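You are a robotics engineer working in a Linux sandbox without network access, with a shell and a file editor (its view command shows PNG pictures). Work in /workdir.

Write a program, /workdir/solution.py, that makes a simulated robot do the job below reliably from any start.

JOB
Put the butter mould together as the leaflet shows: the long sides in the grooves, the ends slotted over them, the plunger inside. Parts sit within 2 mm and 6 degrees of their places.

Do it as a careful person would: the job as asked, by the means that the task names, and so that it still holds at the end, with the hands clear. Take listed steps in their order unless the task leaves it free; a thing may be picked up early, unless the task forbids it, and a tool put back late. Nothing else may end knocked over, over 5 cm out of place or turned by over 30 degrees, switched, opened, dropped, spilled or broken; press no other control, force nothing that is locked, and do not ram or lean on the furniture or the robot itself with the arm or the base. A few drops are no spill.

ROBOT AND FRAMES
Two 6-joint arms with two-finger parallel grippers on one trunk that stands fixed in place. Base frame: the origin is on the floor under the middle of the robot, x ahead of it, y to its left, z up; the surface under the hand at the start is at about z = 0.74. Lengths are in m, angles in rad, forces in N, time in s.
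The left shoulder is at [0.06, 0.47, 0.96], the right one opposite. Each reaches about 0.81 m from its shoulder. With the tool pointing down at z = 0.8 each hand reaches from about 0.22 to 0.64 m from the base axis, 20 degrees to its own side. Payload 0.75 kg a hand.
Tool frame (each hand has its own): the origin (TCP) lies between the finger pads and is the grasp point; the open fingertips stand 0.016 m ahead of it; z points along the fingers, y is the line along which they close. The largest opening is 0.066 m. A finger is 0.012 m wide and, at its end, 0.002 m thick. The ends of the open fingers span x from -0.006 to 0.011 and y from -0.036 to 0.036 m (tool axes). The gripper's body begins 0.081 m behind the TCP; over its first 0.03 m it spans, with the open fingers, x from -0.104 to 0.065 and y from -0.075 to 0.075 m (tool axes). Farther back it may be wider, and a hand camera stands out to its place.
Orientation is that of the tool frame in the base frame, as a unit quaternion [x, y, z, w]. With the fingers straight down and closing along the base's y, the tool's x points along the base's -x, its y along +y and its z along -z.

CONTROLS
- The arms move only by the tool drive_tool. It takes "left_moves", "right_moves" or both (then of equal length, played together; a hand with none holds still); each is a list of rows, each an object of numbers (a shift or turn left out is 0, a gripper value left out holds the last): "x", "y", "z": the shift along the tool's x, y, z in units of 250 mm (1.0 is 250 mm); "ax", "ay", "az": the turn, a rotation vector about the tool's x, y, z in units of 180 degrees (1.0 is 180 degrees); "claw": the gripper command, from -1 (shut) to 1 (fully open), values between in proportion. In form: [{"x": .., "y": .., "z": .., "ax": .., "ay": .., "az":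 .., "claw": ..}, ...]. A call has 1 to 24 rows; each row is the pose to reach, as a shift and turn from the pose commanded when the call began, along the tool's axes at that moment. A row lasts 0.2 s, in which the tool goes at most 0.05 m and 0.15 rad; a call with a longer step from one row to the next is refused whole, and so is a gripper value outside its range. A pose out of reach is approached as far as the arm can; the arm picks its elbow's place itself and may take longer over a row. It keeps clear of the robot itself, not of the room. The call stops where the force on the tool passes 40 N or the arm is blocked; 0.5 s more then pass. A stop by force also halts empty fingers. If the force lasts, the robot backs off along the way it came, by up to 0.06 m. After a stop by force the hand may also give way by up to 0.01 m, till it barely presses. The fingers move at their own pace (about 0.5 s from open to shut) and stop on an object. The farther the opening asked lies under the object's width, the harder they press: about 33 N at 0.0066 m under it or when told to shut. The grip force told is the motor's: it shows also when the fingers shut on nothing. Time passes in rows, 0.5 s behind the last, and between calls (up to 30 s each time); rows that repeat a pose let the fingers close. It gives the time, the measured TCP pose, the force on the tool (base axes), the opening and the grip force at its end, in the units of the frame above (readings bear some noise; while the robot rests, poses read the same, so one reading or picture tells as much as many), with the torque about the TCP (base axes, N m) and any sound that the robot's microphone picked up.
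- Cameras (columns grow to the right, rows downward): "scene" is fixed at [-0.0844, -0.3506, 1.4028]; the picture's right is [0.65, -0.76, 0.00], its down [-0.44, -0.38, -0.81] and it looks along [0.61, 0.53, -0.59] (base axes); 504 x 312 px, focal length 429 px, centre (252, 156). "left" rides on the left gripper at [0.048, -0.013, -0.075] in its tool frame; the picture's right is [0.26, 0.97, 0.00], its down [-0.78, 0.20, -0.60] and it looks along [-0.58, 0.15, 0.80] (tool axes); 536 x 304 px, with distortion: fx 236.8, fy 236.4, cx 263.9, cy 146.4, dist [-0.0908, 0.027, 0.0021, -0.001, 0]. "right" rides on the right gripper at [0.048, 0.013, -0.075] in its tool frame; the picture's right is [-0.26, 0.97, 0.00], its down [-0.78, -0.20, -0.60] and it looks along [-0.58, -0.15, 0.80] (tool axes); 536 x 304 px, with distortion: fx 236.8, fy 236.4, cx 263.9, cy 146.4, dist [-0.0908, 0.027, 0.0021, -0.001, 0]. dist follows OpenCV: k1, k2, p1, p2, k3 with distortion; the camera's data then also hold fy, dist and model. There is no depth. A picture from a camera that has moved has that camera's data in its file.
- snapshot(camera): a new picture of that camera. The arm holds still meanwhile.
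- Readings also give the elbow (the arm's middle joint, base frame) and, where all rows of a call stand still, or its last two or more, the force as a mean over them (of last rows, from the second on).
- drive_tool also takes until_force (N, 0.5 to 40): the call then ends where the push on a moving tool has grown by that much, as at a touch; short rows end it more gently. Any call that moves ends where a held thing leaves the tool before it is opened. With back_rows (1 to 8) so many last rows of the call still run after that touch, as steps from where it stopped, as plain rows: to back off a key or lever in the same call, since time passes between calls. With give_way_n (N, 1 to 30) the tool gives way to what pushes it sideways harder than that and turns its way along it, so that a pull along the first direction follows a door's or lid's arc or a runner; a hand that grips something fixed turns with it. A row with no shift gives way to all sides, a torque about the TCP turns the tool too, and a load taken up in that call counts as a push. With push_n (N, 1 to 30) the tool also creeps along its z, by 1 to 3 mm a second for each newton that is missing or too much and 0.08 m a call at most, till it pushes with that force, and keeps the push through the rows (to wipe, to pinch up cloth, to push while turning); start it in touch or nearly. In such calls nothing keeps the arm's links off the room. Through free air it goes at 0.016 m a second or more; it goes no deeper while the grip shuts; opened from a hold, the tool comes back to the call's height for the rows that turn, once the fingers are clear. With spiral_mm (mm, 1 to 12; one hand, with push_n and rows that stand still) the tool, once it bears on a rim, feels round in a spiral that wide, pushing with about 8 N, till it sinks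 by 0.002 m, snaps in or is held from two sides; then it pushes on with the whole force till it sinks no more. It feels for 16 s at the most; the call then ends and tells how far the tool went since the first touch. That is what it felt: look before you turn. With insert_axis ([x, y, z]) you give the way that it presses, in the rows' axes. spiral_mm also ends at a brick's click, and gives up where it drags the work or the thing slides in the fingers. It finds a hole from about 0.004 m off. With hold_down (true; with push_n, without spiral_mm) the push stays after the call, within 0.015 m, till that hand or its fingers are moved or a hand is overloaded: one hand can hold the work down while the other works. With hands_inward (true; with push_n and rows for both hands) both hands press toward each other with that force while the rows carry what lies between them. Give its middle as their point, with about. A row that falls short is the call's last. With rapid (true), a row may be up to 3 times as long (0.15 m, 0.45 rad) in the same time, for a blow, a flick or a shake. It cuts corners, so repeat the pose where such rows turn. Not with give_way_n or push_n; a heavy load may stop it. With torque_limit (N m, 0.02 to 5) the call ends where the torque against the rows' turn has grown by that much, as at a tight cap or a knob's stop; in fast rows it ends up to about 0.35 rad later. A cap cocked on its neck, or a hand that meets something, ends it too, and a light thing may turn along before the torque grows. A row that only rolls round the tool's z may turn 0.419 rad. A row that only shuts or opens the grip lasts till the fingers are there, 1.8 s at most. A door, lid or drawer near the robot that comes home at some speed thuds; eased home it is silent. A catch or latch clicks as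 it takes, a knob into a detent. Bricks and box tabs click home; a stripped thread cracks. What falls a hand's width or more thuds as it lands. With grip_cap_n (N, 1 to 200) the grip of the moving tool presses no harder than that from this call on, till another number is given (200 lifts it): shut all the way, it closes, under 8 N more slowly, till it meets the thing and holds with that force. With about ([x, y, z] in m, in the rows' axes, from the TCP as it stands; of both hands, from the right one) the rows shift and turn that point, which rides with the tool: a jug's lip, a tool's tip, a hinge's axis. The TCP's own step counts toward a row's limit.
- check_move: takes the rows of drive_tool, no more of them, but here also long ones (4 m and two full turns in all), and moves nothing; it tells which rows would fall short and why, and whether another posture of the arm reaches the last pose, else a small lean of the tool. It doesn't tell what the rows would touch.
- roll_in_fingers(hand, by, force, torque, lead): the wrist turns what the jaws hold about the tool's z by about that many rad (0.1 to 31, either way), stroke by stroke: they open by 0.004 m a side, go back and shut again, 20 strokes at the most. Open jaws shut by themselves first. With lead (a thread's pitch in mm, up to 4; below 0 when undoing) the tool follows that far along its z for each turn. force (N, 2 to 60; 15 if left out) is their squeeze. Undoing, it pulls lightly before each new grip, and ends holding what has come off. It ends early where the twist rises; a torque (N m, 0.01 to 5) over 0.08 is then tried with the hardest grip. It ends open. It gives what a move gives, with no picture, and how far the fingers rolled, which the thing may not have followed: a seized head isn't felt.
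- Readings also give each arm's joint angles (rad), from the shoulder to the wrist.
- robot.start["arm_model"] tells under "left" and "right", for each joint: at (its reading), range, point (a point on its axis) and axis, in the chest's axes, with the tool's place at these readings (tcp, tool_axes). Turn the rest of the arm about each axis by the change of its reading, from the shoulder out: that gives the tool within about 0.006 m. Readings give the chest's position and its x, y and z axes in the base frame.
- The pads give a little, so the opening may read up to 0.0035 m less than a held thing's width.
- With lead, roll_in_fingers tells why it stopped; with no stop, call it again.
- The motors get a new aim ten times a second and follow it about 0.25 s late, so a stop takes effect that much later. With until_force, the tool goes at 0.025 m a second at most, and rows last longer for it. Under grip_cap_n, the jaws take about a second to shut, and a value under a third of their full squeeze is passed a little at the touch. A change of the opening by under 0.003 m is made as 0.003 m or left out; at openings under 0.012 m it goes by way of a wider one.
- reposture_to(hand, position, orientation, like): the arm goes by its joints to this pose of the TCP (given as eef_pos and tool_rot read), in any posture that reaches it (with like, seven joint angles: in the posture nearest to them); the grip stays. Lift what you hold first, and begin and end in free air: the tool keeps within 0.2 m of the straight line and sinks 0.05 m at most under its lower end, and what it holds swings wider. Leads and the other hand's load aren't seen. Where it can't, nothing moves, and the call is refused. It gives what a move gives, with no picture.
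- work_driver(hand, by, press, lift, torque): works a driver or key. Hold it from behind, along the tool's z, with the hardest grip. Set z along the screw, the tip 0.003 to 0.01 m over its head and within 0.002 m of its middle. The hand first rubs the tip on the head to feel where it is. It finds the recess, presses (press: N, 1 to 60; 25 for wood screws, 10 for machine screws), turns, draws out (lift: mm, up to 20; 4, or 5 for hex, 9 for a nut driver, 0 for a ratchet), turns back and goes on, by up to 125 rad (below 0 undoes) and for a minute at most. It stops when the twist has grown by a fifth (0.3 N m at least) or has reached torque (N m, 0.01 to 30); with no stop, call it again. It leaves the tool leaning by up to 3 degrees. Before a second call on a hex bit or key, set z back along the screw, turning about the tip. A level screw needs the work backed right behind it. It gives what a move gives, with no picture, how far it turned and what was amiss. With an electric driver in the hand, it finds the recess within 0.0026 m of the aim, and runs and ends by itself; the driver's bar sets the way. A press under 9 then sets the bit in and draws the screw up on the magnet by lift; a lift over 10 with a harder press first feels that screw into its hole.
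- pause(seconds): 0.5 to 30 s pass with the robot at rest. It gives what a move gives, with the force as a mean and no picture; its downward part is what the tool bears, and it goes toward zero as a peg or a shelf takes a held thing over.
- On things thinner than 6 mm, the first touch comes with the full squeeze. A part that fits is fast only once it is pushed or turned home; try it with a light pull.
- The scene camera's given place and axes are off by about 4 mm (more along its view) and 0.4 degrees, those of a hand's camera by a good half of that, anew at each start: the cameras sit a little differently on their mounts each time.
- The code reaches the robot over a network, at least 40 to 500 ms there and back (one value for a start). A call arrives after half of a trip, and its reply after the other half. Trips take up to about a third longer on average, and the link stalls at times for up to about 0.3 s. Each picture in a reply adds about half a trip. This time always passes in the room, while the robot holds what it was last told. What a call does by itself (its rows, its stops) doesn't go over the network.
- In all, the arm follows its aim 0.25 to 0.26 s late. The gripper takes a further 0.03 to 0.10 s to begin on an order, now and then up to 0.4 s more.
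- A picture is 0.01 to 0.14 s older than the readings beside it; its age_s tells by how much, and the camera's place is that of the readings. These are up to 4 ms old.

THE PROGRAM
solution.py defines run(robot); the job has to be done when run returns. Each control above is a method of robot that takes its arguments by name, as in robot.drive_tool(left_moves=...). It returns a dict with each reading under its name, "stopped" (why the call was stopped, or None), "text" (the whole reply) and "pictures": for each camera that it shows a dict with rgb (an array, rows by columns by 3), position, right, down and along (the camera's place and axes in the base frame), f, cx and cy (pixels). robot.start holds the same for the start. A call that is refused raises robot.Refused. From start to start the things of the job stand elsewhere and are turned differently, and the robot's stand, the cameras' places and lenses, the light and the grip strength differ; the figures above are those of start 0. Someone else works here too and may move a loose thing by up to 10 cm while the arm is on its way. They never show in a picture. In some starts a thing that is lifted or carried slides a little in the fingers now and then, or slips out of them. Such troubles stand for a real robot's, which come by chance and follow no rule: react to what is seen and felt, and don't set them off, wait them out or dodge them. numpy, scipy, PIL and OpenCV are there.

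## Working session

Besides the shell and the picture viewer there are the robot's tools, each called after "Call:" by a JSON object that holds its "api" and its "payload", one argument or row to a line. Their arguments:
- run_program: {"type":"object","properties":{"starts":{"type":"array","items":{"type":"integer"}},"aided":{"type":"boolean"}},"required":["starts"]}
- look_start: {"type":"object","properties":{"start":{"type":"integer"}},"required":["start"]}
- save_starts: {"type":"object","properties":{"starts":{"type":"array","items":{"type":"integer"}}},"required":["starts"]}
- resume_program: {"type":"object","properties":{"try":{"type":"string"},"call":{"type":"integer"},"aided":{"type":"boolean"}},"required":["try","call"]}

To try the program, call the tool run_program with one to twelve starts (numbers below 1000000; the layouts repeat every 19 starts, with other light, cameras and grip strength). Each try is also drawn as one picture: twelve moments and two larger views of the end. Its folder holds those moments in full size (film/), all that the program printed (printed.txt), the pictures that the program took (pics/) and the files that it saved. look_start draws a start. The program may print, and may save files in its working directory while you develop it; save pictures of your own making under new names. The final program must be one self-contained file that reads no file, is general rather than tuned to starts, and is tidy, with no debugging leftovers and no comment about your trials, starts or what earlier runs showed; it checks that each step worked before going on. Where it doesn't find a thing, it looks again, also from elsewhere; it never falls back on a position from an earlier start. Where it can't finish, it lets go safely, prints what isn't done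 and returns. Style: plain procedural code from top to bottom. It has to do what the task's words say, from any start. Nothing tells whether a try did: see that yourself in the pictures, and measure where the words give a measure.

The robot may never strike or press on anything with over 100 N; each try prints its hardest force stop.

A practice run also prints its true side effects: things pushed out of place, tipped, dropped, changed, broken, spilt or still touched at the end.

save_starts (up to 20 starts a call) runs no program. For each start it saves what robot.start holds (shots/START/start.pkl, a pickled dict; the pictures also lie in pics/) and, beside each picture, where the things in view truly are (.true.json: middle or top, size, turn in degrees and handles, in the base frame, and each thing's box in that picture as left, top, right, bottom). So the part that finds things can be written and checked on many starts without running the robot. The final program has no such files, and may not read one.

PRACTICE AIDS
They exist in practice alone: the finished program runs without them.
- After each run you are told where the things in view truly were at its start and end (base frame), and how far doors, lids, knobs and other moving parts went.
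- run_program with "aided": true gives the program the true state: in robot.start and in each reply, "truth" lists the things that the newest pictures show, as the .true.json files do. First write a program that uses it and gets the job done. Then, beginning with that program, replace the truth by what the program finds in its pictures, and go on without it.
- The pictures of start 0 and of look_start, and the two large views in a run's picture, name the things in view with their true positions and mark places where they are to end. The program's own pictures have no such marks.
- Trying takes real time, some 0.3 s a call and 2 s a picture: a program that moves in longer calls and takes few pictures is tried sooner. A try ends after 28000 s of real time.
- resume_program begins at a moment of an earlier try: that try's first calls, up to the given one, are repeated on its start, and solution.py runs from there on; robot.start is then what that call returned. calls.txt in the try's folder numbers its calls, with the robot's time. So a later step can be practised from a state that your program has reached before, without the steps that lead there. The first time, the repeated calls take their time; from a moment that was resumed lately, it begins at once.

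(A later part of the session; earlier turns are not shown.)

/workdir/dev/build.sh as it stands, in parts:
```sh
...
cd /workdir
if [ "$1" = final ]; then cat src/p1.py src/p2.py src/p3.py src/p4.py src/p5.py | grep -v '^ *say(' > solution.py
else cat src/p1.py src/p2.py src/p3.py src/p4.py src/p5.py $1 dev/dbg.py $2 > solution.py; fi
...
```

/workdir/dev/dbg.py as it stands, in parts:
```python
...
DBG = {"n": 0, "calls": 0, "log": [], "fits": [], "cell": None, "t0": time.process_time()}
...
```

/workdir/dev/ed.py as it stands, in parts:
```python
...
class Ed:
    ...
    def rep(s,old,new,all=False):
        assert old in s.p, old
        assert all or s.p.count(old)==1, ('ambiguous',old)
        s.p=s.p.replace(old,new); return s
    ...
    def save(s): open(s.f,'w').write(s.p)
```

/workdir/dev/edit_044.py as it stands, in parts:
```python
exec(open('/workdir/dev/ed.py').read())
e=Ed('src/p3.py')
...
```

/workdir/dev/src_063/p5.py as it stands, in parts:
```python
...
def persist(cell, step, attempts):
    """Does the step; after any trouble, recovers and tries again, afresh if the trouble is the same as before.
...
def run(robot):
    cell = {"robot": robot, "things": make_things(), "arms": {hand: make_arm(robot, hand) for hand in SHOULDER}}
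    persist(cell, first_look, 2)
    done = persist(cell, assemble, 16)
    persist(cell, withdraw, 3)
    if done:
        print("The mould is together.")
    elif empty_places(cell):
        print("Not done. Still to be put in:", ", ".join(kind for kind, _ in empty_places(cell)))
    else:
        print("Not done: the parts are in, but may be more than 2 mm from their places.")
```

Call:
{"api": "resume_program", "payload": {
  "try": "063_start600",
  "call": 163,
  "aided": true
}}

```text
start 600: the program ran to its end; ended at 870 s after 306 calls; force stops 0; side effects: none; picture: runs/069_start600/film.png
truly, at the start (base frame, m): butter mould base middle [0.52, 0.123, 0.751], turned -150.0 degrees; long mould side middle [0.534, 0.541, 0.778], turned 15.0 degrees; short mould end middle [0.631, -0.07, 0.774], turned -24.0 degrees; long mould side middle [0.549, 0.487, 0.778], turned 15.0 degrees; short mould end middle [0.608, -0.121, 0.774], turned -24.0 degrees; butter mould plunger middle [0.549, 0.365, 0.783], turned 3.0 degrees; draining block middle [0.62, -0.096, 0.75], turned -114.0 degrees
truly, at the end (base frame, m): butter mould base middle [0.479, 0.151, 0.751], turned -150.0 degrees; long mould side middle [0.462, 0.18, 0.785], turned 30.0 degrees; short mould end middle [0.431, 0.123, 0.788], turned 121.0 degrees; long mould side middle [0.495, 0.122, 0.785], turned 30.0 degrees; short mould end middle [0.526, 0.179, 0.788], turned 120.0 degrees; butter mould plunger middle [0.478, 0.151, 0.805], turned 30.0 degrees; knurled brass nut middle [0.46, -0.55, 0.746], turned -90.0 degrees; new flame crown middle [0.5, -0.43, 0.747], turned -90.0 degrees; draining block middle [0.542, 0.514, 0.75], turned -75.0 degrees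; burnt flame crown middle [0.46, -0.64, 0.747], turned -90.0 degrees; pan support middle [0.6, -0.56, 0.759], turned -90.0 degrees; enamel burner cap middle [0.64, -0.42, 0.744], turned -90.0 degrees
Trouble: the base isn't as it was
done True
cpu 102 s, pictures 89
```

```bash
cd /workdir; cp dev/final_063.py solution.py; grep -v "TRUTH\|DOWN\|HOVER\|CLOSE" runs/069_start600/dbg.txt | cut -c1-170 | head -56
```

```text
c1001 p1 CHECKPOINT recover
c1012 p2 sight left base FAILED fits 5 m0.48 s94 z3.5 moved [0.0 0.0 0.0 | 0.00 0.00 -0.00]
c1014 p3 sight left base ok fits 5 m0.58 s149 z2.5 moved [-1.6 0.9 0.0 | 0.02 -0.00 0.69]
c1014 p3 CHECKPOINT inspect
c1016 p4 sight left base FAILED fits 5 m0.50 s147 z3.2 moved [0.0 0.0 0.0 | -0.00 -0.00 -0.00]
c1019 p5 sight left base FAILED fits 5 m0.54 s148 z1.9 moved [0.0 0.0 0.0 | -0.00 -0.00 -0.00]
c1022 p6 sight left base FAILED fits 5 m0.64 s184 z1.7 moved [0.0 0.0 0.0 | -0.00 -0.00 -0.00]
c1024 p7 sight left base FAILED fits 5 m0.52 s138 z2.8 moved [0.0 0.0 0.0 | -0.00 -0.00 -0.00]
c1024 p7 TROUBLE the base isn't as it was
c1024 p7 CHECKPOINT recover
c1035 p8 sight left base ok fits 5 m0.73 s78 z2.4 moved [1.2 2.8 -0.0 | -0.01 0.00 -0.27]
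c1035 p8 CHECKPOINT find_lost
c1037 p9 sight left base ok fits 5 m0.79 s152 z1.2 moved [0.3 1.1 -0.0 | 0.01 -0.00 0.13]
c1040 p10 sight left base ok fits 5 m0.70 s135 z0.7 moved [-0.5 0.3 -0.0 | -0.00 -0.00 -0.05]
c1040 p10 VIEW end 2 rise 0 0.18 [-1.05 -0.46 -3.01  0.4  -1.05 -0.98]
c1040 p10 VIEW end 2 rise 0 0.20 [ 0.86 -0.06 -2.08  0.03  1.51  0.72]
c1040 p10 VIEW end 2 rise 6 0.30 [ 0.42  3.93  7.54 -0.33  2.02 -1.16]
c1040 p10 VIEW end 2 rise 6 0.16 [ 1.   -2.13  1.29  0.77  0.5  -0.05]
c1040 p10 VIEW end 2 rise 12 0.45 [ 1.8   2.5  17.56  0.2   2.54 -1.51]
c1040 p10 VIEW end 2 rise 12 0.05 [ 0.47  1.51  9.99 -0.43  0.72  0.09]
c1040 p10 VIEW end 2 rise 18 0.50 [ 4.    2.12 20.44  0.31  4.   -1.25]
c1040 p10 VIEW end 2 rise 18 0.06 [ 0.2   2.48 17.08 -0.35 -0.36  0.23]
c1040 p10 VIEW end 2 rise 24 0.69 [ 6.2   1.81 23.35  0.6   9.18 -0.48]
c1040 p10 VIEW end 2 rise 24 0.06 [ 0.33 -1.07 21.66  0.53  0.19  0.63]
c1040 p10 VIEW end 2 rise 30 0.38 [ 1.63  1.46 26.87  0.73  3.68 -1.16]
c1040 p10 VIEW end 2 rise 30 0.03 [-0.42  1.03 31.5  -0.25 -0.12  0.62]
c1040 p10 VIEW end 2 rise 36 0.30 [ 1.04  1.12 29.87  0.72  1.65 -1.34]
c1040 p10 VIEW end 2 rise 36 0.02 [ 0.   -1.78 35.56  0.37 -0.09  0.19]
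c1040 p10 VIEW end 2 rise 42 0.22 [ 0.59 -0.33 40.18  1.06  0.53 -1.18]
c1040 p10 VIEW end 2 rise 42 0.04 [ 0.82 -1.07 42.84 -0.36  0.81 -0.18]
c1040 p10 VIEW end 2 rise 48 0.22 [-0.77 -0.3  41.52  1.05 -0.22 -1.11]
c1040 p10 VIEW end 2 rise 48 0.05 [ 0.68  0.22 48.47 -0.31  0.08 -0.05]
c1042 p11 sight left base ok fits 5 m0.75 s117 z1.0 moved [-0.1 -0.0 0.0 | 0.01 0.00 0.05]
c1042 p11 SEARCH end 2  e0.94 s64 [519.6 187.8 786.0 | -13.10 7.17 119.70] true-est [ 6. -7. -4.] tilt 11  21s
c1044 p12 sight left base ok fits 5 m0.63 s81 z1.5 moved [0.6 0.2 -0.0 | 0.00 -0.00 0.03]
c1044 p12 SEARCH end 2 hint e0.90 s50 [517.8 184.2 781.2 | -11.44 7.41 119.87] true-est [ 8. -3.  1.] tilt 11  20s
c1044 p12 NOTE found end 2 [517.8 184.2 781.2 | -11.44 7.41 119.87]
c1044 p12 NOTE take off ['end 2']
c1044 p12 CHECKPOINT fetch end 2
c1044 p12 CHECKPOINT take end 2
c1046 p13 sight left end 2 ok fits 1 m0.95 s64 z0.4 moved [0.9 -2.8 0.9 | -0.30 0.02 0.17]
c1046 p13 sight left base ok fits 5 m0.78 s86 z1.3 moved [-1.3 3.3 -0.0 | -0.01 0.01 -0.18]
c1046 p13 GRIP end 2 left [0.0 0.0 34.6 | 180.00 0.00 0.00] at [519.7 186.5 781.8 | -11.64 7.14 120.07]
c1048 p14 sight left end 2 ok fits 1 m0.92 s59 z0.3 moved [-0.1 -1.9 -0.8 | -0.32 0.57 -0.33]
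c1050 p15 sight left end 2 ok fits 1 m0.97 s88 z0.9 moved [0.6 0.3 0.9 | 0.19 0.22 -0.00]
c1052 p16 sight left end 2 ok fits 1 m0.96 s84 z0.3 moved [-0.0 -0.0 -0.0 | 0.03 0.04 -0.00]
c1055 p17 part end 2 ok e0.95 s54 moved [0.4 -0.1 0.6 | -0.21 -0.07 -0.39] true-est [ 5. -6.  1.] tilt 11
c1057 p18 part end 2 ok e0.97 s78 moved [0.1 0.0 0.1 | 0.05 -0.02 -0.05] true-est [ 6. -4.  1.] tilt 1
c1062 p18 CHECKPOINT inspect
c1064 p19 sight left base ok fits 1 m0.95 s266 z2.7 moved [-3.3 -2.7 0.0 | 0.01 -0.02 0.91]
c1067 p20 sight left base ok fits 1 m0.96 s261 z2.0 moved [0.9 -0.2 -0.0 | -0.00 0.00 -0.29]
c1067 p20 VIEW long 1 rise 0 0.90 [-0.07  0.43 -0.15 -0.23 -0.08  0.03]
c1067 p20 INSPECT long 1 [-0.07  0.43 -0.15 -0.23 -0.08  0.03] top -0.0 TRUE [-0.7 -0.4  0. ] tilt 0
c1067 p20 VIEW long 2 rise 0 0.92 [ 0.59  0.44  0.5  -0.41  0.11  0.29]
c1067 p20 INSPECT long 2 [ 0.59  0.44  0.5  -0.41  0.11  0.29] top 0.6 TRUE [ 0.2 -0.5  0. ] tilt 0
c1067 p20 CHECKPOINT fetch end 2
```

```bash
cd /workdir; python - <<'E'
import pickle
R=pickle.load(open('dev/mz.pkl','rb'))
for h in ('left','right'):
    L=sorted((round(o[2]*1000,1),s) for s,hh,(o,m,m0),o2 in R if hh==h); print(h,L[:5],L[-5:])
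    print(' worst misfit',sorted(((int(m),s) for s,hh,(o,m,m0),o2 in R if hh==h),reverse=True)[:6])
E
cat dev/drops.py; cat dev/sum.py
```

```text
left [(np.float64(-8.8), 536), (np.float64(-7.4), 230), (np.float64(-7.0), 225), (np.float64(-6.9), 501), (np.float64(-6.4), 482)] [(np.float64(5.3), 313), (np.float64(5.6), 125), (np.float64(5.6), 607), (np.float64(5.8), 516), (np.float64(6.7), 601)]
 worst misfit [(-5634, 512), (-5797, 219), (-5810, 602), (-5865, 227), (-5900, 549), (-5935, 409)]
right [(np.float64(-8.1), 610), (np.float64(-6.4), 542), (np.float64(-6.2), 515), (np.float64(-5.8), 235), (np.float64(-5.8), 308)] [(np.float64(4.2), 557), (np.float64(4.4), 547), (np.float64(4.8), 207), (np.float64(5.0), 233), (np.float64(5.1), 532)]
 worst misfit [(-4930, 611), (-5392, 519), (-5459, 234), (-5863, 550), (-5903, 228), (-5945, 554)]

# practice: each kind of part is let fall once on a carry, fetched again and stood aside
def drop_cycle(cell):
    for kind in KINDS:
        if kind in cell.setdefault("practised", []): continue
        find_missing(cell)
        if not cell.get("based"): look_at(cell, cell["arms"]["left"], "base"); cell["based"] = True
        name = cell.setdefault("pick", {}).get(kind) or next_part(cell, kind); cell["pick"][kind] = name
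        if name not in cell.setdefault("fell", []):
            while cell["things"][name]["on"] not in cell["arms"]: take(cell, name)
            arm = cell["arms"][cell["things"][name]["on"]]; cell["fell"].append(name); DBG["drop"] = arm["hand"]
            if sits_well(cell, name):
                travel(arm, shift(z=0.14) @ facing(arm, pose_of(cell, "base")) @ shift(0.06) @ POINT_DOWN)
            else: put_down(cell, arm, name)
            DBG["drop"] = None
        fetch(cell, name); say("NOTE regained", name)
        put_down(cell, cell["arms"]["left"], name); cell["practised"].append(kind)
KINDS = ["long", "end", "plunger"]
assemble = drop_cycle
"sum.py runprefix : one block per try"
import sys,glob,re
for d in sorted(glob.glob('/workdir/runs/%s_start*'%sys.argv[1]),key=lambda d:int(d.split('start')[1])):
    L=open(d+'/dbg.txt').read().splitlines();out=[];last={}
    for l in L:
        w=l.split()
        if w[2]=='SEAT': out.append(w[3][0]+w[-1])
        if w[2] in('TROUBLE','STOP','NOTE'): out.append('<%s %s>'%(w[0],' '.join(w[3:])[:70]))
        if 'SLID' in l: out.append('s%s'%w[1])
        if w[2]=='INSPECT': m=re.findall(r'\[(.*?)\]',l); v=[float(x) for x in m[0].split()]; last[' '.join(l.split('INSPECT')[1].split('[')[0].split())]=v
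    err=[l for l in open(d+'/printed.txt').read().splitlines() if 'Error' in l]
    print(d.split('/')[-1],L[-1].split()[0],' '.join(out),'|',' '.join('%s(%.1f,%.1f)'%(k[0],v[0],v[1]) for k,v in last.items()),err[-1:] or '')
```

```bash
cd /workdir; python - <<'E'
exec(open('/workdir/dev/ed.py').read())
e=Ed('src/p5.py'); e.rep("persist(cell, assemble, 16)","persist(cell, assemble, 20)"); e.save()
E
cat > dev/r9.py <<'E'


# 611 (overexposed right camera): one injected drop; 604: left camera made overexposed
_run9, _view9, _fit9 = run, make_view, fit_in
def make_view(picture):
    if DBG.get("gain") and "dist" in picture and abs(picture["cx"] - DBG["cx"]) < 99 and DBG["hand"] == "left":
        picture = dict(picture, rgb=np.clip(np.asarray(picture["rgb"], float) * DBG["gain"], 0, 255).astype(np.uint8))
    return _view9(picture)
_take9, _arm9 = take_view, make_arm
def take_view(cell, arm): DBG["hand"] = arm["hand"]; return _take9(cell, arm)
def make_arm(robot, hand): DBG["hand"] = hand; return _arm9(robot, hand)
def fit_in(cell, name, place):
    if DBG.pop("inject", None): DBG["drop"] = "left"
    return _fit9(cell, name, place)
def run(robot):
    P = robot.start["pictures"]; DBG["cx"] = P["left"]["cx"]
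    if (np.asarray(P["right"]["rgb"])[..., 1] > 250).mean() > 0.3: DBG["inject"] = True
    if 188 < np.percentile(np.asarray(P["left"]["rgb"])[..., 1], 75) < 196: DBG["gain"] = 1.5; print("gain on")
    _run9(robot)
E
dev/build.sh "" dev/r9.py
```

```text
2213 solution.py
```

Call:
{"api": "run_program", "payload": {
  "starts": [601,607,610,536,230,542,611,604],
  "aided": true
}}

```text
start 601: the program ran to its end; ended at 466 s after 271 calls; force stops 0; side effects: none; picture: runs/070_start601/film.png
truly, at the start (base frame, m): butter mould base middle [0.52, 0.154, 0.751], turned 99.0 degrees; long mould side middle [0.473, 0.693, 0.778], turned 6.0 degrees; short mould end middle [0.478, -0.038, 0.774], turned 7.0 degrees; long mould side middle [0.48, 0.637, 0.778], turned 6.0 degrees; short mould end middle [0.484, -0.094, 0.774], turned 7.0 degrees; butter mould plunger middle [0.515, 0.467, 0.783], turned -138.0 degrees; draining block middle [0.481, -0.066, 0.75], turned -83.0 degrees
truly, at the end (base frame, m): butter mould base middle [0.473, 0.187, 0.751], turned 99.0 degrees; long mould side middle [0.44, 0.182, 0.785], turned -81.0 degrees; short mould end middle [0.464, 0.241, 0.789], turned -171.0 degrees; long mould side middle [0.505, 0.192, 0.785], turned -81.0 degrees; short mould end middle [0.481, 0.133, 0.788], turned -171.0 degrees; butter mould plunger middle [0.472, 0.188, 0.805], turned -81.0 degrees; knurled brass nut middle [0.46, -0.45, 0.746], turned -90.0 degrees; burnt flame crown middle [0.46, -0.54, 0.747], turned -90.0 degrees; new flame crown middle [0.5, -0.33, 0.747], turned -90.0 degrees; pan support middle [0.6, -0.46, 0.759], turned -90.0 degrees; enamel burner cap middle [0.64, -0.32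, 0.744], turned -90.0 degrees
The mould is together.
cpu 44 s, pictures 83

start 607: the program ran to its end; ended at 647 s after 308 calls; force stops 0; side effects: none; picture: runs/070_start607/film.png
truly, at the start (base frame, m): butter mould base middle [0.556, 0.113, 0.751], turned 124.0 degrees; long mould side middle [0.566, 0.57, 0.778], turned -31.0 degrees; short mould end middle [0.558, -0.155, 0.774], turned -28.0 degrees; long mould side middle [0.537, 0.522, 0.778], turned -31.0 degrees; short mould end middle [0.532, -0.204, 0.774], turned -28.0 degrees; butter mould plunger middle [0.54, 0.359, 0.783], turned 143.0 degrees; draining block middle [0.545, -0.179, 0.75], turned -118.0 degrees; new flame crown middle [0.5, -0.43, 0.747], turned -90.0 degrees; enamel burner cap middle [0.64, -0.42, 0.744], turned -90.0 degrees
truly, at the end (base frame, m): butter mould base middle [0.471, 0.173, 0.751], turned 124.0 degrees; long mould side middle [0.444, 0.154, 0.785], turned -56.0 degrees; short mould end middle [0.441, 0.218, 0.788], turned -146.0 degrees; long mould side middle [0.499, 0.19, 0.785], turned -56.0 degrees; short mould end middle [0.503, 0.126, 0.789], turned -146.0 degrees; butter mould plunger middle [0.471, 0.172, 0.805], turned 124.0 degrees; knurled brass nut middle [0.46, -0.55, 0.746], turned -90.0 degrees; new flame crown middle [0.5, -0.43, 0.747], turned -90.0 degrees; burnt flame crown middle [0.46, -0.64, 0.747], turned -90.0 degrees; pan support middle [0.6, -0.56, 0.759], turned -90.0 degrees; enamel burner cap middle [0.64, -0.42, 0.744], turned -90.0 degrees; draining block middle [0.543, -0.182, 0.75], turned -118.0 degrees
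The mould is together.
cpu 44 s, pictures 91

start 610: the program ran to its end; ended at 494 s after 288 calls; force stops 0; side effects: none; picture: runs/070_start610/film.png
truly, at the start (base frame, m): butter mould base middle [0.522, 0.15, 0.751], turned 148.0 degrees; long mould side middle [0.453, 0.587, 0.778], turned -23.0 degrees; short mould end middle [0.446, -0.133, 0.774], turned 9.0 degrees; long mould side middle [0.431, 0.536, 0.778], turned -23.0 degrees; short mould end middle [0.454, -0.189, 0.774], turned 9.0 degrees; butter mould plunger middle [0.568, 0.37, 0.783], turned -179.0 degrees; draining block middle [0.45, -0.161, 0.75], turned -81.0 degrees
truly, at the end (base frame, m): butter mould base middle [0.465, 0.187, 0.751], turned 148.0 degrees; long mould side middle [0.448, 0.159, 0.785], turned -32.0 degrees; short mould end middle [0.419, 0.217, 0.789], turned 58.0 degrees; long mould side middle [0.483, 0.215, 0.785], turned -32.0 degrees; short mould end middle [0.512, 0.158, 0.789], turned 58.0 degrees; butter mould plunger middle [0.464, 0.188, 0.805], turned 148.0 degrees; knurled brass nut middle [0.46, -0.55, 0.746], turned -90.0 degrees; new flame crown middle [0.5, -0.43, 0.747], turned -90.0 degrees; burnt flame crown middle [0.46, -0.64, 0.747], turned -90.0 degrees; pan support middle [0.6, -0.56, 0.759], turned -90.0 degrees; enamel burner cap middle [0.64, -0.42, 0.744], turned -90.0 degrees; draining block middle [0.45, -0.161, 0.75], turned -81.0 degrees
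The mould is together.
cpu 48 s, pictures 87

start 536: the program ran to its end; ended at 942 s after 461 calls; force stops 0; side effects: none; picture: runs/070_start536/film.png
truly, at the start (base frame, m): butter mould base middle [0.506, 0.12, 0.751], turned -179.0 degrees; long mould side middle [0.567, 0.561, 0.778], turned -13.0 degrees; short mould end middle [0.606, -0.138, 0.774], turned -13.0 degrees; long mould side middle [0.555, 0.506, 0.778], turned -13.0 degrees; short mould end middle [0.594, -0.193, 0.774], turned -13.0 degrees; butter mould plunger middle [0.609, 0.353, 0.783], turned -101.0 degrees; burnt flame crown middle [0.56, -0.64, 0.747], turned -90.0 degrees
truly, at the end (base frame, m): butter mould base middle [0.439, 0.142, 0.751], turned -179.0 degrees; long mould side middle [0.441, 0.11, 0.785], turned 2.0 degrees; short mould end middle [0.384, 0.141, 0.789], turned -88.0 degrees; long mould side middle [0.439, 0.176, 0.785], turned 2.0 degrees; short mould end middle [0.495, 0.144, 0.789], turned 91.0 degrees; butter mould plunger middle [0.439, 0.142, 0.805], turned -178.0 degrees; draining block middle [0.561, 0.533, 0.75], turned -102.0 degrees
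Trouble: the base has moved
Trouble: the left arm was stopped: stopped in row 8 (left hand): the held thing left the tool; the commanded pose is now the measured one
The mould is together.
cpu 171 s, pictures 136

start 230: the program ran to its end; ended at 552 s after 313 calls; force stops 0; side effects: none; picture: runs/070_start230/film.png
truly, at the start (base frame, m): butter mould base middle [0.522, 0.15, 0.751], turned 148.0 degrees; long mould side middle [0.453, 0.587, 0.778], turned -23.0 degrees; short mould end middle [0.446, -0.133, 0.774], turned 9.0 degrees; long mould side middle [0.431, 0.536, 0.778], turned -23.0 degrees; short mould end middle [0.454, -0.189, 0.774], turned 9.0 degrees; butter mould plunger middle [0.568, 0.37, 0.783], turned -179.0 degrees; draining block middle [0.45, -0.161, 0.75], turned -81.0 degrees
truly, at the end (base frame, m): butter mould base middle [0.466, 0.188, 0.751], turned 148.0 degrees; long mould side middle [0.449, 0.159, 0.785], turned -32.0 degrees; short mould end middle [0.419, 0.217, 0.789], turned 58.0 degrees; long mould side middle [0.484, 0.215, 0.785], turned -32.0 degrees; short mould end middle [0.513, 0.158, 0.788], turned 58.0 degrees; butter mould plunger middle [0.466, 0.188, 0.805], turned 149.0 degrees; knurled brass nut middle [0.46, -0.55, 0.746], turned -90.0 degrees; new flame crown middle [0.5, -0.43, 0.747], turned -90.0 degrees; burnt flame crown middle [0.46, -0.64, 0.747], turned -90.0 degrees; pan support middle [0.6, -0.56, 0.759], turned -90.0 degrees; enamel burner cap middle [0.64, -0.42, 0.744], turned -90.0 degrees; draining block middle [0.45, -0.161, 0.75], turned -81.0 degrees
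The mould is together.
cpu 46 s, pictures 93

start 542: the program ran to its end; ended at 575 s after 292 calls; force stops 0; side effects: none; picture: runs/070_start542/film.png
truly, at the start (base frame, m): butter mould base middle [0.496, 0.063, 0.751], turned -146.0 degrees; long mould side middle [0.527, 0.551, 0.778], turned -23.0 degrees; short mould end middle [0.567, -0.191, 0.774], turned 27.0 degrees; long mould side middle [0.505, 0.5, 0.778], turned -23.0 degrees; short mould end middle [0.593, -0.24, 0.774], turned 27.0 degrees; butter mould plunger middle [0.535, 0.374, 0.783], turned -118.0 degrees; draining block middle [0.58, -0.215, 0.75], turned -63.0 degrees; new flame crown middle [0.5, -0.43, 0.747], turned -90.0 degrees
truly, at the end (base frame, m): butter mould base middle [0.441, 0.115, 0.751], turned -146.0 degrees; long mould side middle [0.458, 0.087, 0.785], turned 34.0 degrees; short mould end middle [0.394, 0.084, 0.788], turned 124.0 degrees; long mould side middle [0.421, 0.142, 0.785], turned 34.0 degrees; short mould end middle [0.485, 0.146, 0.788], turned 124.0 degrees; butter mould plunger middle [0.44, 0.115, 0.805], turned -146.0 degrees; knurled brass nut middle [0.46, -0.55, 0.746], turned -90.0 degrees; new flame crown middle [0.5, -0.43, 0.747], turned -90.0 degrees; burnt flame crown middle [0.46, -0.64, 0.747], turned -90.0 degrees; pan support middle [0.6, -0.56, 0.759], turned -90.0 degrees; enamel burner cap middle [0.64, -0.42, 0.744], turned -90.0 degrees; draining block middle [0.58, -0.215, 0.75], turned -63.0 degrees
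The mould is together.
cpu 40 s, pictures 89

start 611: the program ran to its end; ended at 1446 s after 676 calls; force stops 0; side effects: none; picture: runs/070_start611/film.png
truly, at the start (base frame, m): butter mould base middle [0.459, 0.114, 0.751], turned 48.0 degrees; long mould side middle [0.496, 0.619, 0.778], turned 18.0 degrees; short mould end middle [0.655, -0.172, 0.774], turned -39.0 degrees; long mould side middle [0.514, 0.566, 0.778], turned 18.0 degrees; short mould end middle [0.62, -0.216, 0.774], turned -39.0 degrees; butter mould plunger middle [0.595, 0.422, 0.783], turned -9.0 degrees; new flame crown middle [0.5, -0.43, 0.747], turned -90.0 degrees; draining block middle [0.638, -0.194, 0.75], turned -129.0 degrees; enamel burner cap middle [0.64, -0.42, 0.744], turned -90.0 degrees; knurled brass nut middle [0.46, -0.55, 0.746], turned -90.0 degrees; pan support middle [0.6, -0.56, 0.759], turned -90.0 degrees
truly, at the end (base frame, m): butter mould base middle [0.457, 0.114, 0.751], turned 49.0 degrees; long mould side middle [0.431, 0.136, 0.785], turned 49.0 degrees; short mould end middle [0.421, 0.073, 0.788], turned 140.0 degrees; long mould side middle [0.482, 0.093, 0.785], turned -131.0 degrees; short mould end middle [0.492, 0.156, 0.788], turned 140.0 degrees; butter mould plunger middle [0.457, 0.114, 0.805], turned -130.0 degrees; knurled brass nut middle [0.46, -0.55, 0.746], turned -90.0 degrees; new flame crown middle [0.5, -0.43, 0.747], turned -90.0 degrees; burnt flame crown middle [0.46, -0.64, 0.747], turned -90.0 degrees; pan support middle [0.6, -0.56, 0.759], turned -90.0 degrees; enamel burner cap middle [0.64, -0.42, 0.744], turned -90.0 degrees
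Trouble: the left arm was stopped: INJECTED at row 7 of 24
Trouble: the fingers missed the long 1
Trouble: the long 1 isn't as it was
Trouble: the long 1 wasn't seen in the other hand
Trouble: the long 1 wasn't seen in the other hand
Trouble: the left arm was stopped: stopped in row 9 (left hand): the held thing left the tool; the commanded pose is now the measured one
The mould is together.
cpu 402 s, pictures 202

start 604: the program ran to its end; ended at 2491 s after 918 calls; force stops 0; side effects: none; picture: runs/070_start604/film.png
truly, at the start (base frame, m): butter mould base middle [0.423, 0.073, 0.751], turned -113.0 degrees; long mould side middle [0.706, 0.482, 0.778], turned -38.0 degrees; short mould end middle [0.654, -0.253, 0.774], turned -27.0 degrees; long mould side middle [0.671, 0.438, 0.778], turned -38.0 degrees; short mould end middle [0.629, -0.303, 0.774], turned -27.0 degrees; butter mould plunger middle [0.58, 0.298, 0.783], turned 8.0 degrees; new flame crown middle [0.5, -0.53, 0.747], turned -90.0 degrees; draining block middle [0.641, -0.278, 0.75], turned -117.0 degrees
truly, at the end (base frame, m): butter mould base middle [0.439, 0.094, 0.751], turned -111.0 degrees; long mould side middle [0.47, 0.082, 0.785], turned -111.0 degrees; short mould end middle [0.359, 0.081, 0.8], turned 131.0 degrees; long mould side middle [0.409, 0.106, 0.785], turned -111.0 degrees; short mould end middle [0.459, 0.145, 0.788], turned 158.0 degrees; butter mould plunger middle [0.58, 0.298, 0.783], turned 8.0 degrees; new flame crown middle [0.5, -0.53, 0.747], turned -90.0 degrees; knurled brass nut middle [0.46, -0.65, 0.746], turned -90.0 degrees; burnt flame crown middle [0.46, -0.74, 0.747], turned -90.0 degrees; enamel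 burner cap middle [0.64, -0.52, 0.744], turned -90.0 degrees; pan support middle [0.6, -0.66, 0.759], turned -90.0 degrees; draining block middle [0.641, -0.278, 0.75], turned -117.0 degrees
gain on
Trouble: the base has moved
Trouble: the base has moved
Trouble: the base isn't as it was
Trouble: the base isn't as it was
Trouble: the base isn't as it was
Trouble: the base wasn't found
Trouble: the base wasn't found
Trouble: the base wasn't found
Trouble: the base wasn't found
Trouble: the base wasn't found
Trouble: the base wasn't found
Trouble: the base wasn't found
Trouble: the base wasn't found
Trouble: the base wasn't found
Trouble: the long 2 wasn't found
Trouble: the base has moved
Trouble: the base has moved
Trouble: the base isn't as it was
Trouble: the base isn't as it was
Trouble: the base isn't as it was
Not done. Still to be put in: long, long, end, end, plunger
cpu 861 s, pictures 291
```

```bash
cd /workdir && python dev/sum.py 070 2>&1 | tail -40; grep -h CLOSE runs/070_*/dbg.txt | head -60
```

```text
070_start230 c313 l0.0 sp30 l6.0 l1.4 e2.2 sp67 e-0.6 p-0.9 <c293 true up plunger [ 1.1 0.54 -0. ]> | l(0.7,0.0) l(0.8,0.5) e(0.6,-1.0) e(0.4,-0.4) p(0.2,0.2) 
070_start536 c461 <c21 the base has moved> sp18 sp21 sp22 sp23 l7.4 sp24 l7.1 sp28 sp32 l6.7 l0.5 sp43 sp47 l6.3 l0.5 <c208 stopped in row 8 (left hand): the held thing left the tool; the comman> <c208 the left arm was stopped: stopped in row 8 (left hand): the held thing> <c232 found end 2 [259.5 -39.8 742.2 | 87.81 11.68 9.90]> sp87 e26.0 <c319 let slide [ 1.23 -0.06 25.64 0.09 -0.38 0.11]> sp103 e-1.0 p-0.8 <c442 true up plunger [ 1.36 0.78 -0. ]> | l(0.9,0.0) l(0.7,0.3) e(0.3,-1.3) e(0.5,-0.5) p(-0.2,-0.3) 
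070_start542 c292 sp14 sp18 l6.4 l-0.3 l-0.1 sp46 sp48 sp51 e26.5 <c159 let slide [-1.47 0.73 25.37 0.02 -1.15 -1.02]> e0.4 p-0.2 | l(-0.4,-0.2) l(-0.2,0.3) e(0.5,0.3) e(0.7,0.1) p(0.4,0.1) 
070_start601 c271 l0.1 l0.7 e29.0 <c147 let slide [ 0.26 -0.27 28.93 -0.19 0.11 0.01]> e0.5 p-0.9 | l(0.5,0.0) l(0.4,0.3) e(-0.0,-0.2) e(-0.7,-0.3) p(-0.7,-0.0) 
070_start604 c918 <c43 found plunger [585.7 304.6 745.1 | 1.69 1.79 -171.29]> <c76 the base has moved> l-1.4 <c118 the base has moved> <c145 found plunger [590.2 299.6 740.7 | 8.48 2.43 9.39]> l-1.2 sp81 sp82 sp83 e27.5 <c244 let slide [-1.58 0.52 25.18 0.2 2.34 0.1 ]> <c258 true up end 2 [0.87 1.61 0. ]> <c286 the base isn't as it was> <c303 the base isn't as it was> <c320 the base isn't as it was> <c361 the base wasn't found> <c400 the base wasn't found> <c443 the base wasn't found> <c486 the base wasn't found> <c529 the base wasn't found> <c568 the base wasn't found> <c607 the base wasn't found> <c646 the base wasn't found> <c685 the base wasn't found> <c702 found base [432.8 99.5 740.0 | 0.00 0.00 66.53]> <c717 found plunger [590.3 299.2 739.9 | 8.86 1.63 8.92]> <c759 the long 2 wasn't found> sp270 sp275 <c847 the base has moved> <c860 the base has moved> <c882 the base isn't as it was> <c899 the base isn't as it was> <c916 the base isn't as it was> | l(1.5,-1.6) l(0.7,-1.2) e(0.1,-1.1) 
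070_start607 c308 sp17 l7.2 sp24 l0.0 l0.3 sp45 sp50 e0.2 sp68 e1.7 p-0.4 <c290 true up plunger [ 1.54 -0.53 0. ]> | l(0.7,0.4) l(0.7,0.1) e(0.2,-0.9) e(0.6,-0.2) p(-0.0,0.0) 
070_start610 c288 sp14 l0.4 sp27 l0.4 sp36 e47.4 e-0.2 e0.2 p-1.0 <c270 true up plunger [ 2.05 0.35 -0. ]> | l(1.1,-0.1) l(0.6,0.2) e(0.0,-1.0) e(0.5,-0.6) p(0.1,0.3) 
070_start611 c676 <c28 INJECTED at row 7 of 24 [0.5123, 0.5331, 0.9287] [0.3323, -0.4597, 1.0> <c28 the left arm was stopped: INJECTED at row 7 of 24> <c50 found long 1 [462.6 558.7 762.0 | 15.42 33.98 -157.18]> <c64 the fingers missed the long 1> <c83 the long 1 isn't as it was> <c103 found long 1 [466.9 544.1 765.0 | 42.66 -115.22 -117.47]> <c123 the long 1 wasn't seen in the other hand> sp39 <c162 the long 1 wasn't seen in the other hand> sp47 <c190 found long 1 [349.5 297.8 744.7 | 24.12 113.01 111.53]> sp62 l5.9 l5.4 l6.6 l-0.5 sp93 l6.6 l3.3 l2.9 <c358 high board long 2> <c358 take off ['long 2']> sp112 <c389 stopped in row 9 (left hand): the held thing left the tool; the comman> <c389 the left arm was stopped: stopped in row 9 (left hand): the held thing> <c409 found long 2 [441.0 322.3 741.1 | 0.85 -0.03 -20.61]> sp130 l-0.1 sp148 e0.8 sp170 e-0.5 p-0.7 <c661 true up plunger [-0.96 -0.04 0. ]> | l(-1.1,-0.1) l(-0.9,0.2) e(0.4,0.8) e(0.3,0.6) p(-0.6,-0.2) 
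c19 p7 CLOSE base 0 [-1.4 2.1 -66.2 | 0.11 -0.50 -0.37]
c21 p8 CLOSE base 1 [-1.1 0.7 -0.8 | -0.11 -0.23 0.20]
c33 p11 CLOSE long rack 0 [0.5 -0.3 -67.7 | -0.35 -0.30 0.09]
c35 p12 CLOSE long rack 1 [-1.6 0.2 -1.9 | 0.02 -0.20 0.06]
c37 p13 CLOSE long rack 2 [0.3 0.3 -0.6 | -0.21 -0.32 0.07]
c66 p23 CLOSE long rack 0 [0.6 -2.4 -66.1 | -0.31 0.04 0.02]
c68 p24 CLOSE long rack 1 [-1.2 0.1 -1.3 | -0.09 0.04 -0.11]
c120 p40 CLOSE end rack 0 [-2.5 0.6 -64.5 | 0.17 -0.30 -0.08]
c122 p41 CLOSE end rack 1 [-0.7 1.1 0.0 | 0.29 0.02 -0.31]
c138 p45 CLOSE end 2 0 [0.1 0.1 -67.1 | -0.16 0.13 -0.29]
c140 p46 CLOSE end 2 1 [0.8 0.3 -0.5 | -0.23 0.24 0.22]
c188 p58 CLOSE end rack 0 [-0.3 -1.8 -65.5 | -0.04 -0.11 -0.04]
c190 p59 CLOSE end rack 1 [0.4 1.0 0.5 | 0.13 0.20 -0.15]
c206 p63 CLOSE end 1 0 [1.4 0.4 -67.1 | -0.24 0.09 -0.18]
c208 p64 CLOSE end 1 1 [-0.8 1.8 0.0 | -0.23 -0.04 -0.00]
c210 p65 CLOSE end 1 2 [-0.4 0.3 1.3 | 0.16 0.27 0.01]
c252 p76 CLOSE plunger 0 [-0.2 -0.7 -65.9 | -0.38 0.03 -0.23]
c254 p77 CLOSE plunger 1 [0.5 -0.9 0.5 | 0.10 -0.01 0.23]
c296 p88 CLOSE base 0 [1.0 0.3 -66.2 | 0.14 -0.12 0.06]
c298 p89 CLOSE base 1 [0.6 -0.4 1.3 | 0.21 0.22 -0.28]
c300 p90 CLOSE base 2 [-0.2 0.6 -0.2 | 0.19 -0.18 -0.26]
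c302 p91 CLOSE base 3 [-0.7 0.1 -1.8 | 0.15 -0.02 -0.09]
c19 p7 CLOSE base 0 [-2.0 -1.0 -65.1 | 0.08 -0.38 0.22]
c36 p11 CLOSE base 0 [-3.5 0.9 -65.3 | 0.46 -0.20 -0.11]
c38 p12 CLOSE base 1 [-0.6 -0.6 -0.4 | -0.13 -0.24 0.24]
c50 p15 CLOSE long rack 0 [-1.3 -1.1 -67.1 | -0.19 -0.03 0.26]
c52 p16 CLOSE long rack 1 [-0.3 -0.6 -1.5 | -0.09 0.21 0.21]
c135 p40 CLOSE long rack 0 [1.0 0.4 -66.6 | -0.46 0.13 -0.02]
c137 p41 CLOSE long rack 1 [0.0 0.3 -0.6 | -0.22 0.10 -0.10]
c182 p55 CLOSE end rack 0 [0.5 -0.9 -65.0 | 0.06 -0.02 -0.02]
c184 p56 CLOSE end rack 1 [1.6 -1.6 2.5 | 0.43 0.20 -0.16]
c186 p57 CLOSE end rack 2 [1.8 0.2 0.5 | 0.04 0.23 0.04]
c202 p61 CLOSE end 2 0 [1.8 -1.2 -64.6 | -0.27 -0.03 -0.11]
c204 p62 CLOSE end 2 1 [-1.0 -0.7 0.3 | 0.03 0.34 -0.17]
c245 p73 CLOSE end 2 0 [-0.0 -0.4 -63.9 | -0.06 -0.95 0.26]
c247 p74 CLOSE end 2 1 [-1.0 1.0 -0.6 | 0.28 0.16 -0.15]
c249 p75 CLOSE end 2 2 [-0.5 0.2 -1.0 | 0.07 -0.21 -0.06]
c265 p79 CLOSE end 2 0 [-0.1 -0.2 -62.3 | -0.34 0.22 0.13]
c267 p80 CLOSE end 2 1 [0.4 0.0 0.1 | -0.48 0.42 0.36]
c287 p84 CLOSE end 2 0 [-0.7 0.5 -65.6 | 0.27 -0.15 0.00]
c289 p85 CLOSE end 2 1 [-0.7 0.5 -0.3 | 0.07 -0.14 0.08]
c334 p100 CLOSE end rack 0 [-0.3 0.0 -66.4 | 0.01 0.35 0.05]
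c336 p101 CLOSE end rack 1 [1.0 1.0 0.1 | 0.08 0.31 0.03]
c352 p105 CLOSE end 1 0 [0.2 -1.2 -64.6 | 0.02 0.06 -0.20]
c354 p106 CLOSE end 1 1 [-0.7 -0.3 0.1 | 0.04 0.04 0.17]
c399 p118 CLOSE plunger 0 [-1.0 0.9 -67.4 | 0.31 -0.31 0.05]
c401 p119 CLOSE plunger 1 [-1.0 1.1 -0.5 | 0.14 0.34 0.23]
c444 p131 CLOSE base 0 [-0.6 1.1 -66.4 | -0.15 -0.61 0.13]
c446 p132 CLOSE base 1 [-0.8 1.7 -1.4 | -0.15 -0.20 0.15]
c448 p133 CLOSE base 2 [-0.4 0.6 -0.9 | 0.02 -0.17 -0.20]
c450 p134 CLOSE base 3 [-0.3 -0.1 -0.2 | -0.00 0.19 0.11]
c19 p7 CLOSE base 0 [-0.6 -1.7 -67.6 | 0.95 -0.39 0.30]
c21 p8 CLOSE base 1 [-0.1 -0.4 -0.3 | 0.25 -0.10 -0.05]
c33 p11 CLOSE long rack 0 [-0.6 -0.3 -65.0 | -0.15 -0.08 0.04]
c35 p12 CLOSE long rack 1 [-1.1 0.7 -1.2 | -0.31 -0.14 0.14]
c77 p26 CLOSE long rack 0 [0.8 -2.5 -64.3 | -0.23 0.33 0.16]
c79 p27 CLOSE long rack 1 [1.4 0.3 -0.4 | 0.17 0.42 -0.07]
c113 p38 CLOSE end rack 0 [-0.7 -2.0 -65.4 | 0.41 -0.13 -0.09]
c115 p39 CLOSE end rack 1 [-0.7 0.7 0.3 | 0.42 0.01 -0.16]
c131 p43 CLOSE end 2 0 [-0.4 0.1 -66.6 | 0.48 0.18 0.19]
```

```bash
cd /workdir; wc -l src/*.py
```

```text
   217 src/p1.py
   347 src/p2.py
   604 src/p3.py
   417 src/p4.py
   479 src/p5.py
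  2064 total
```

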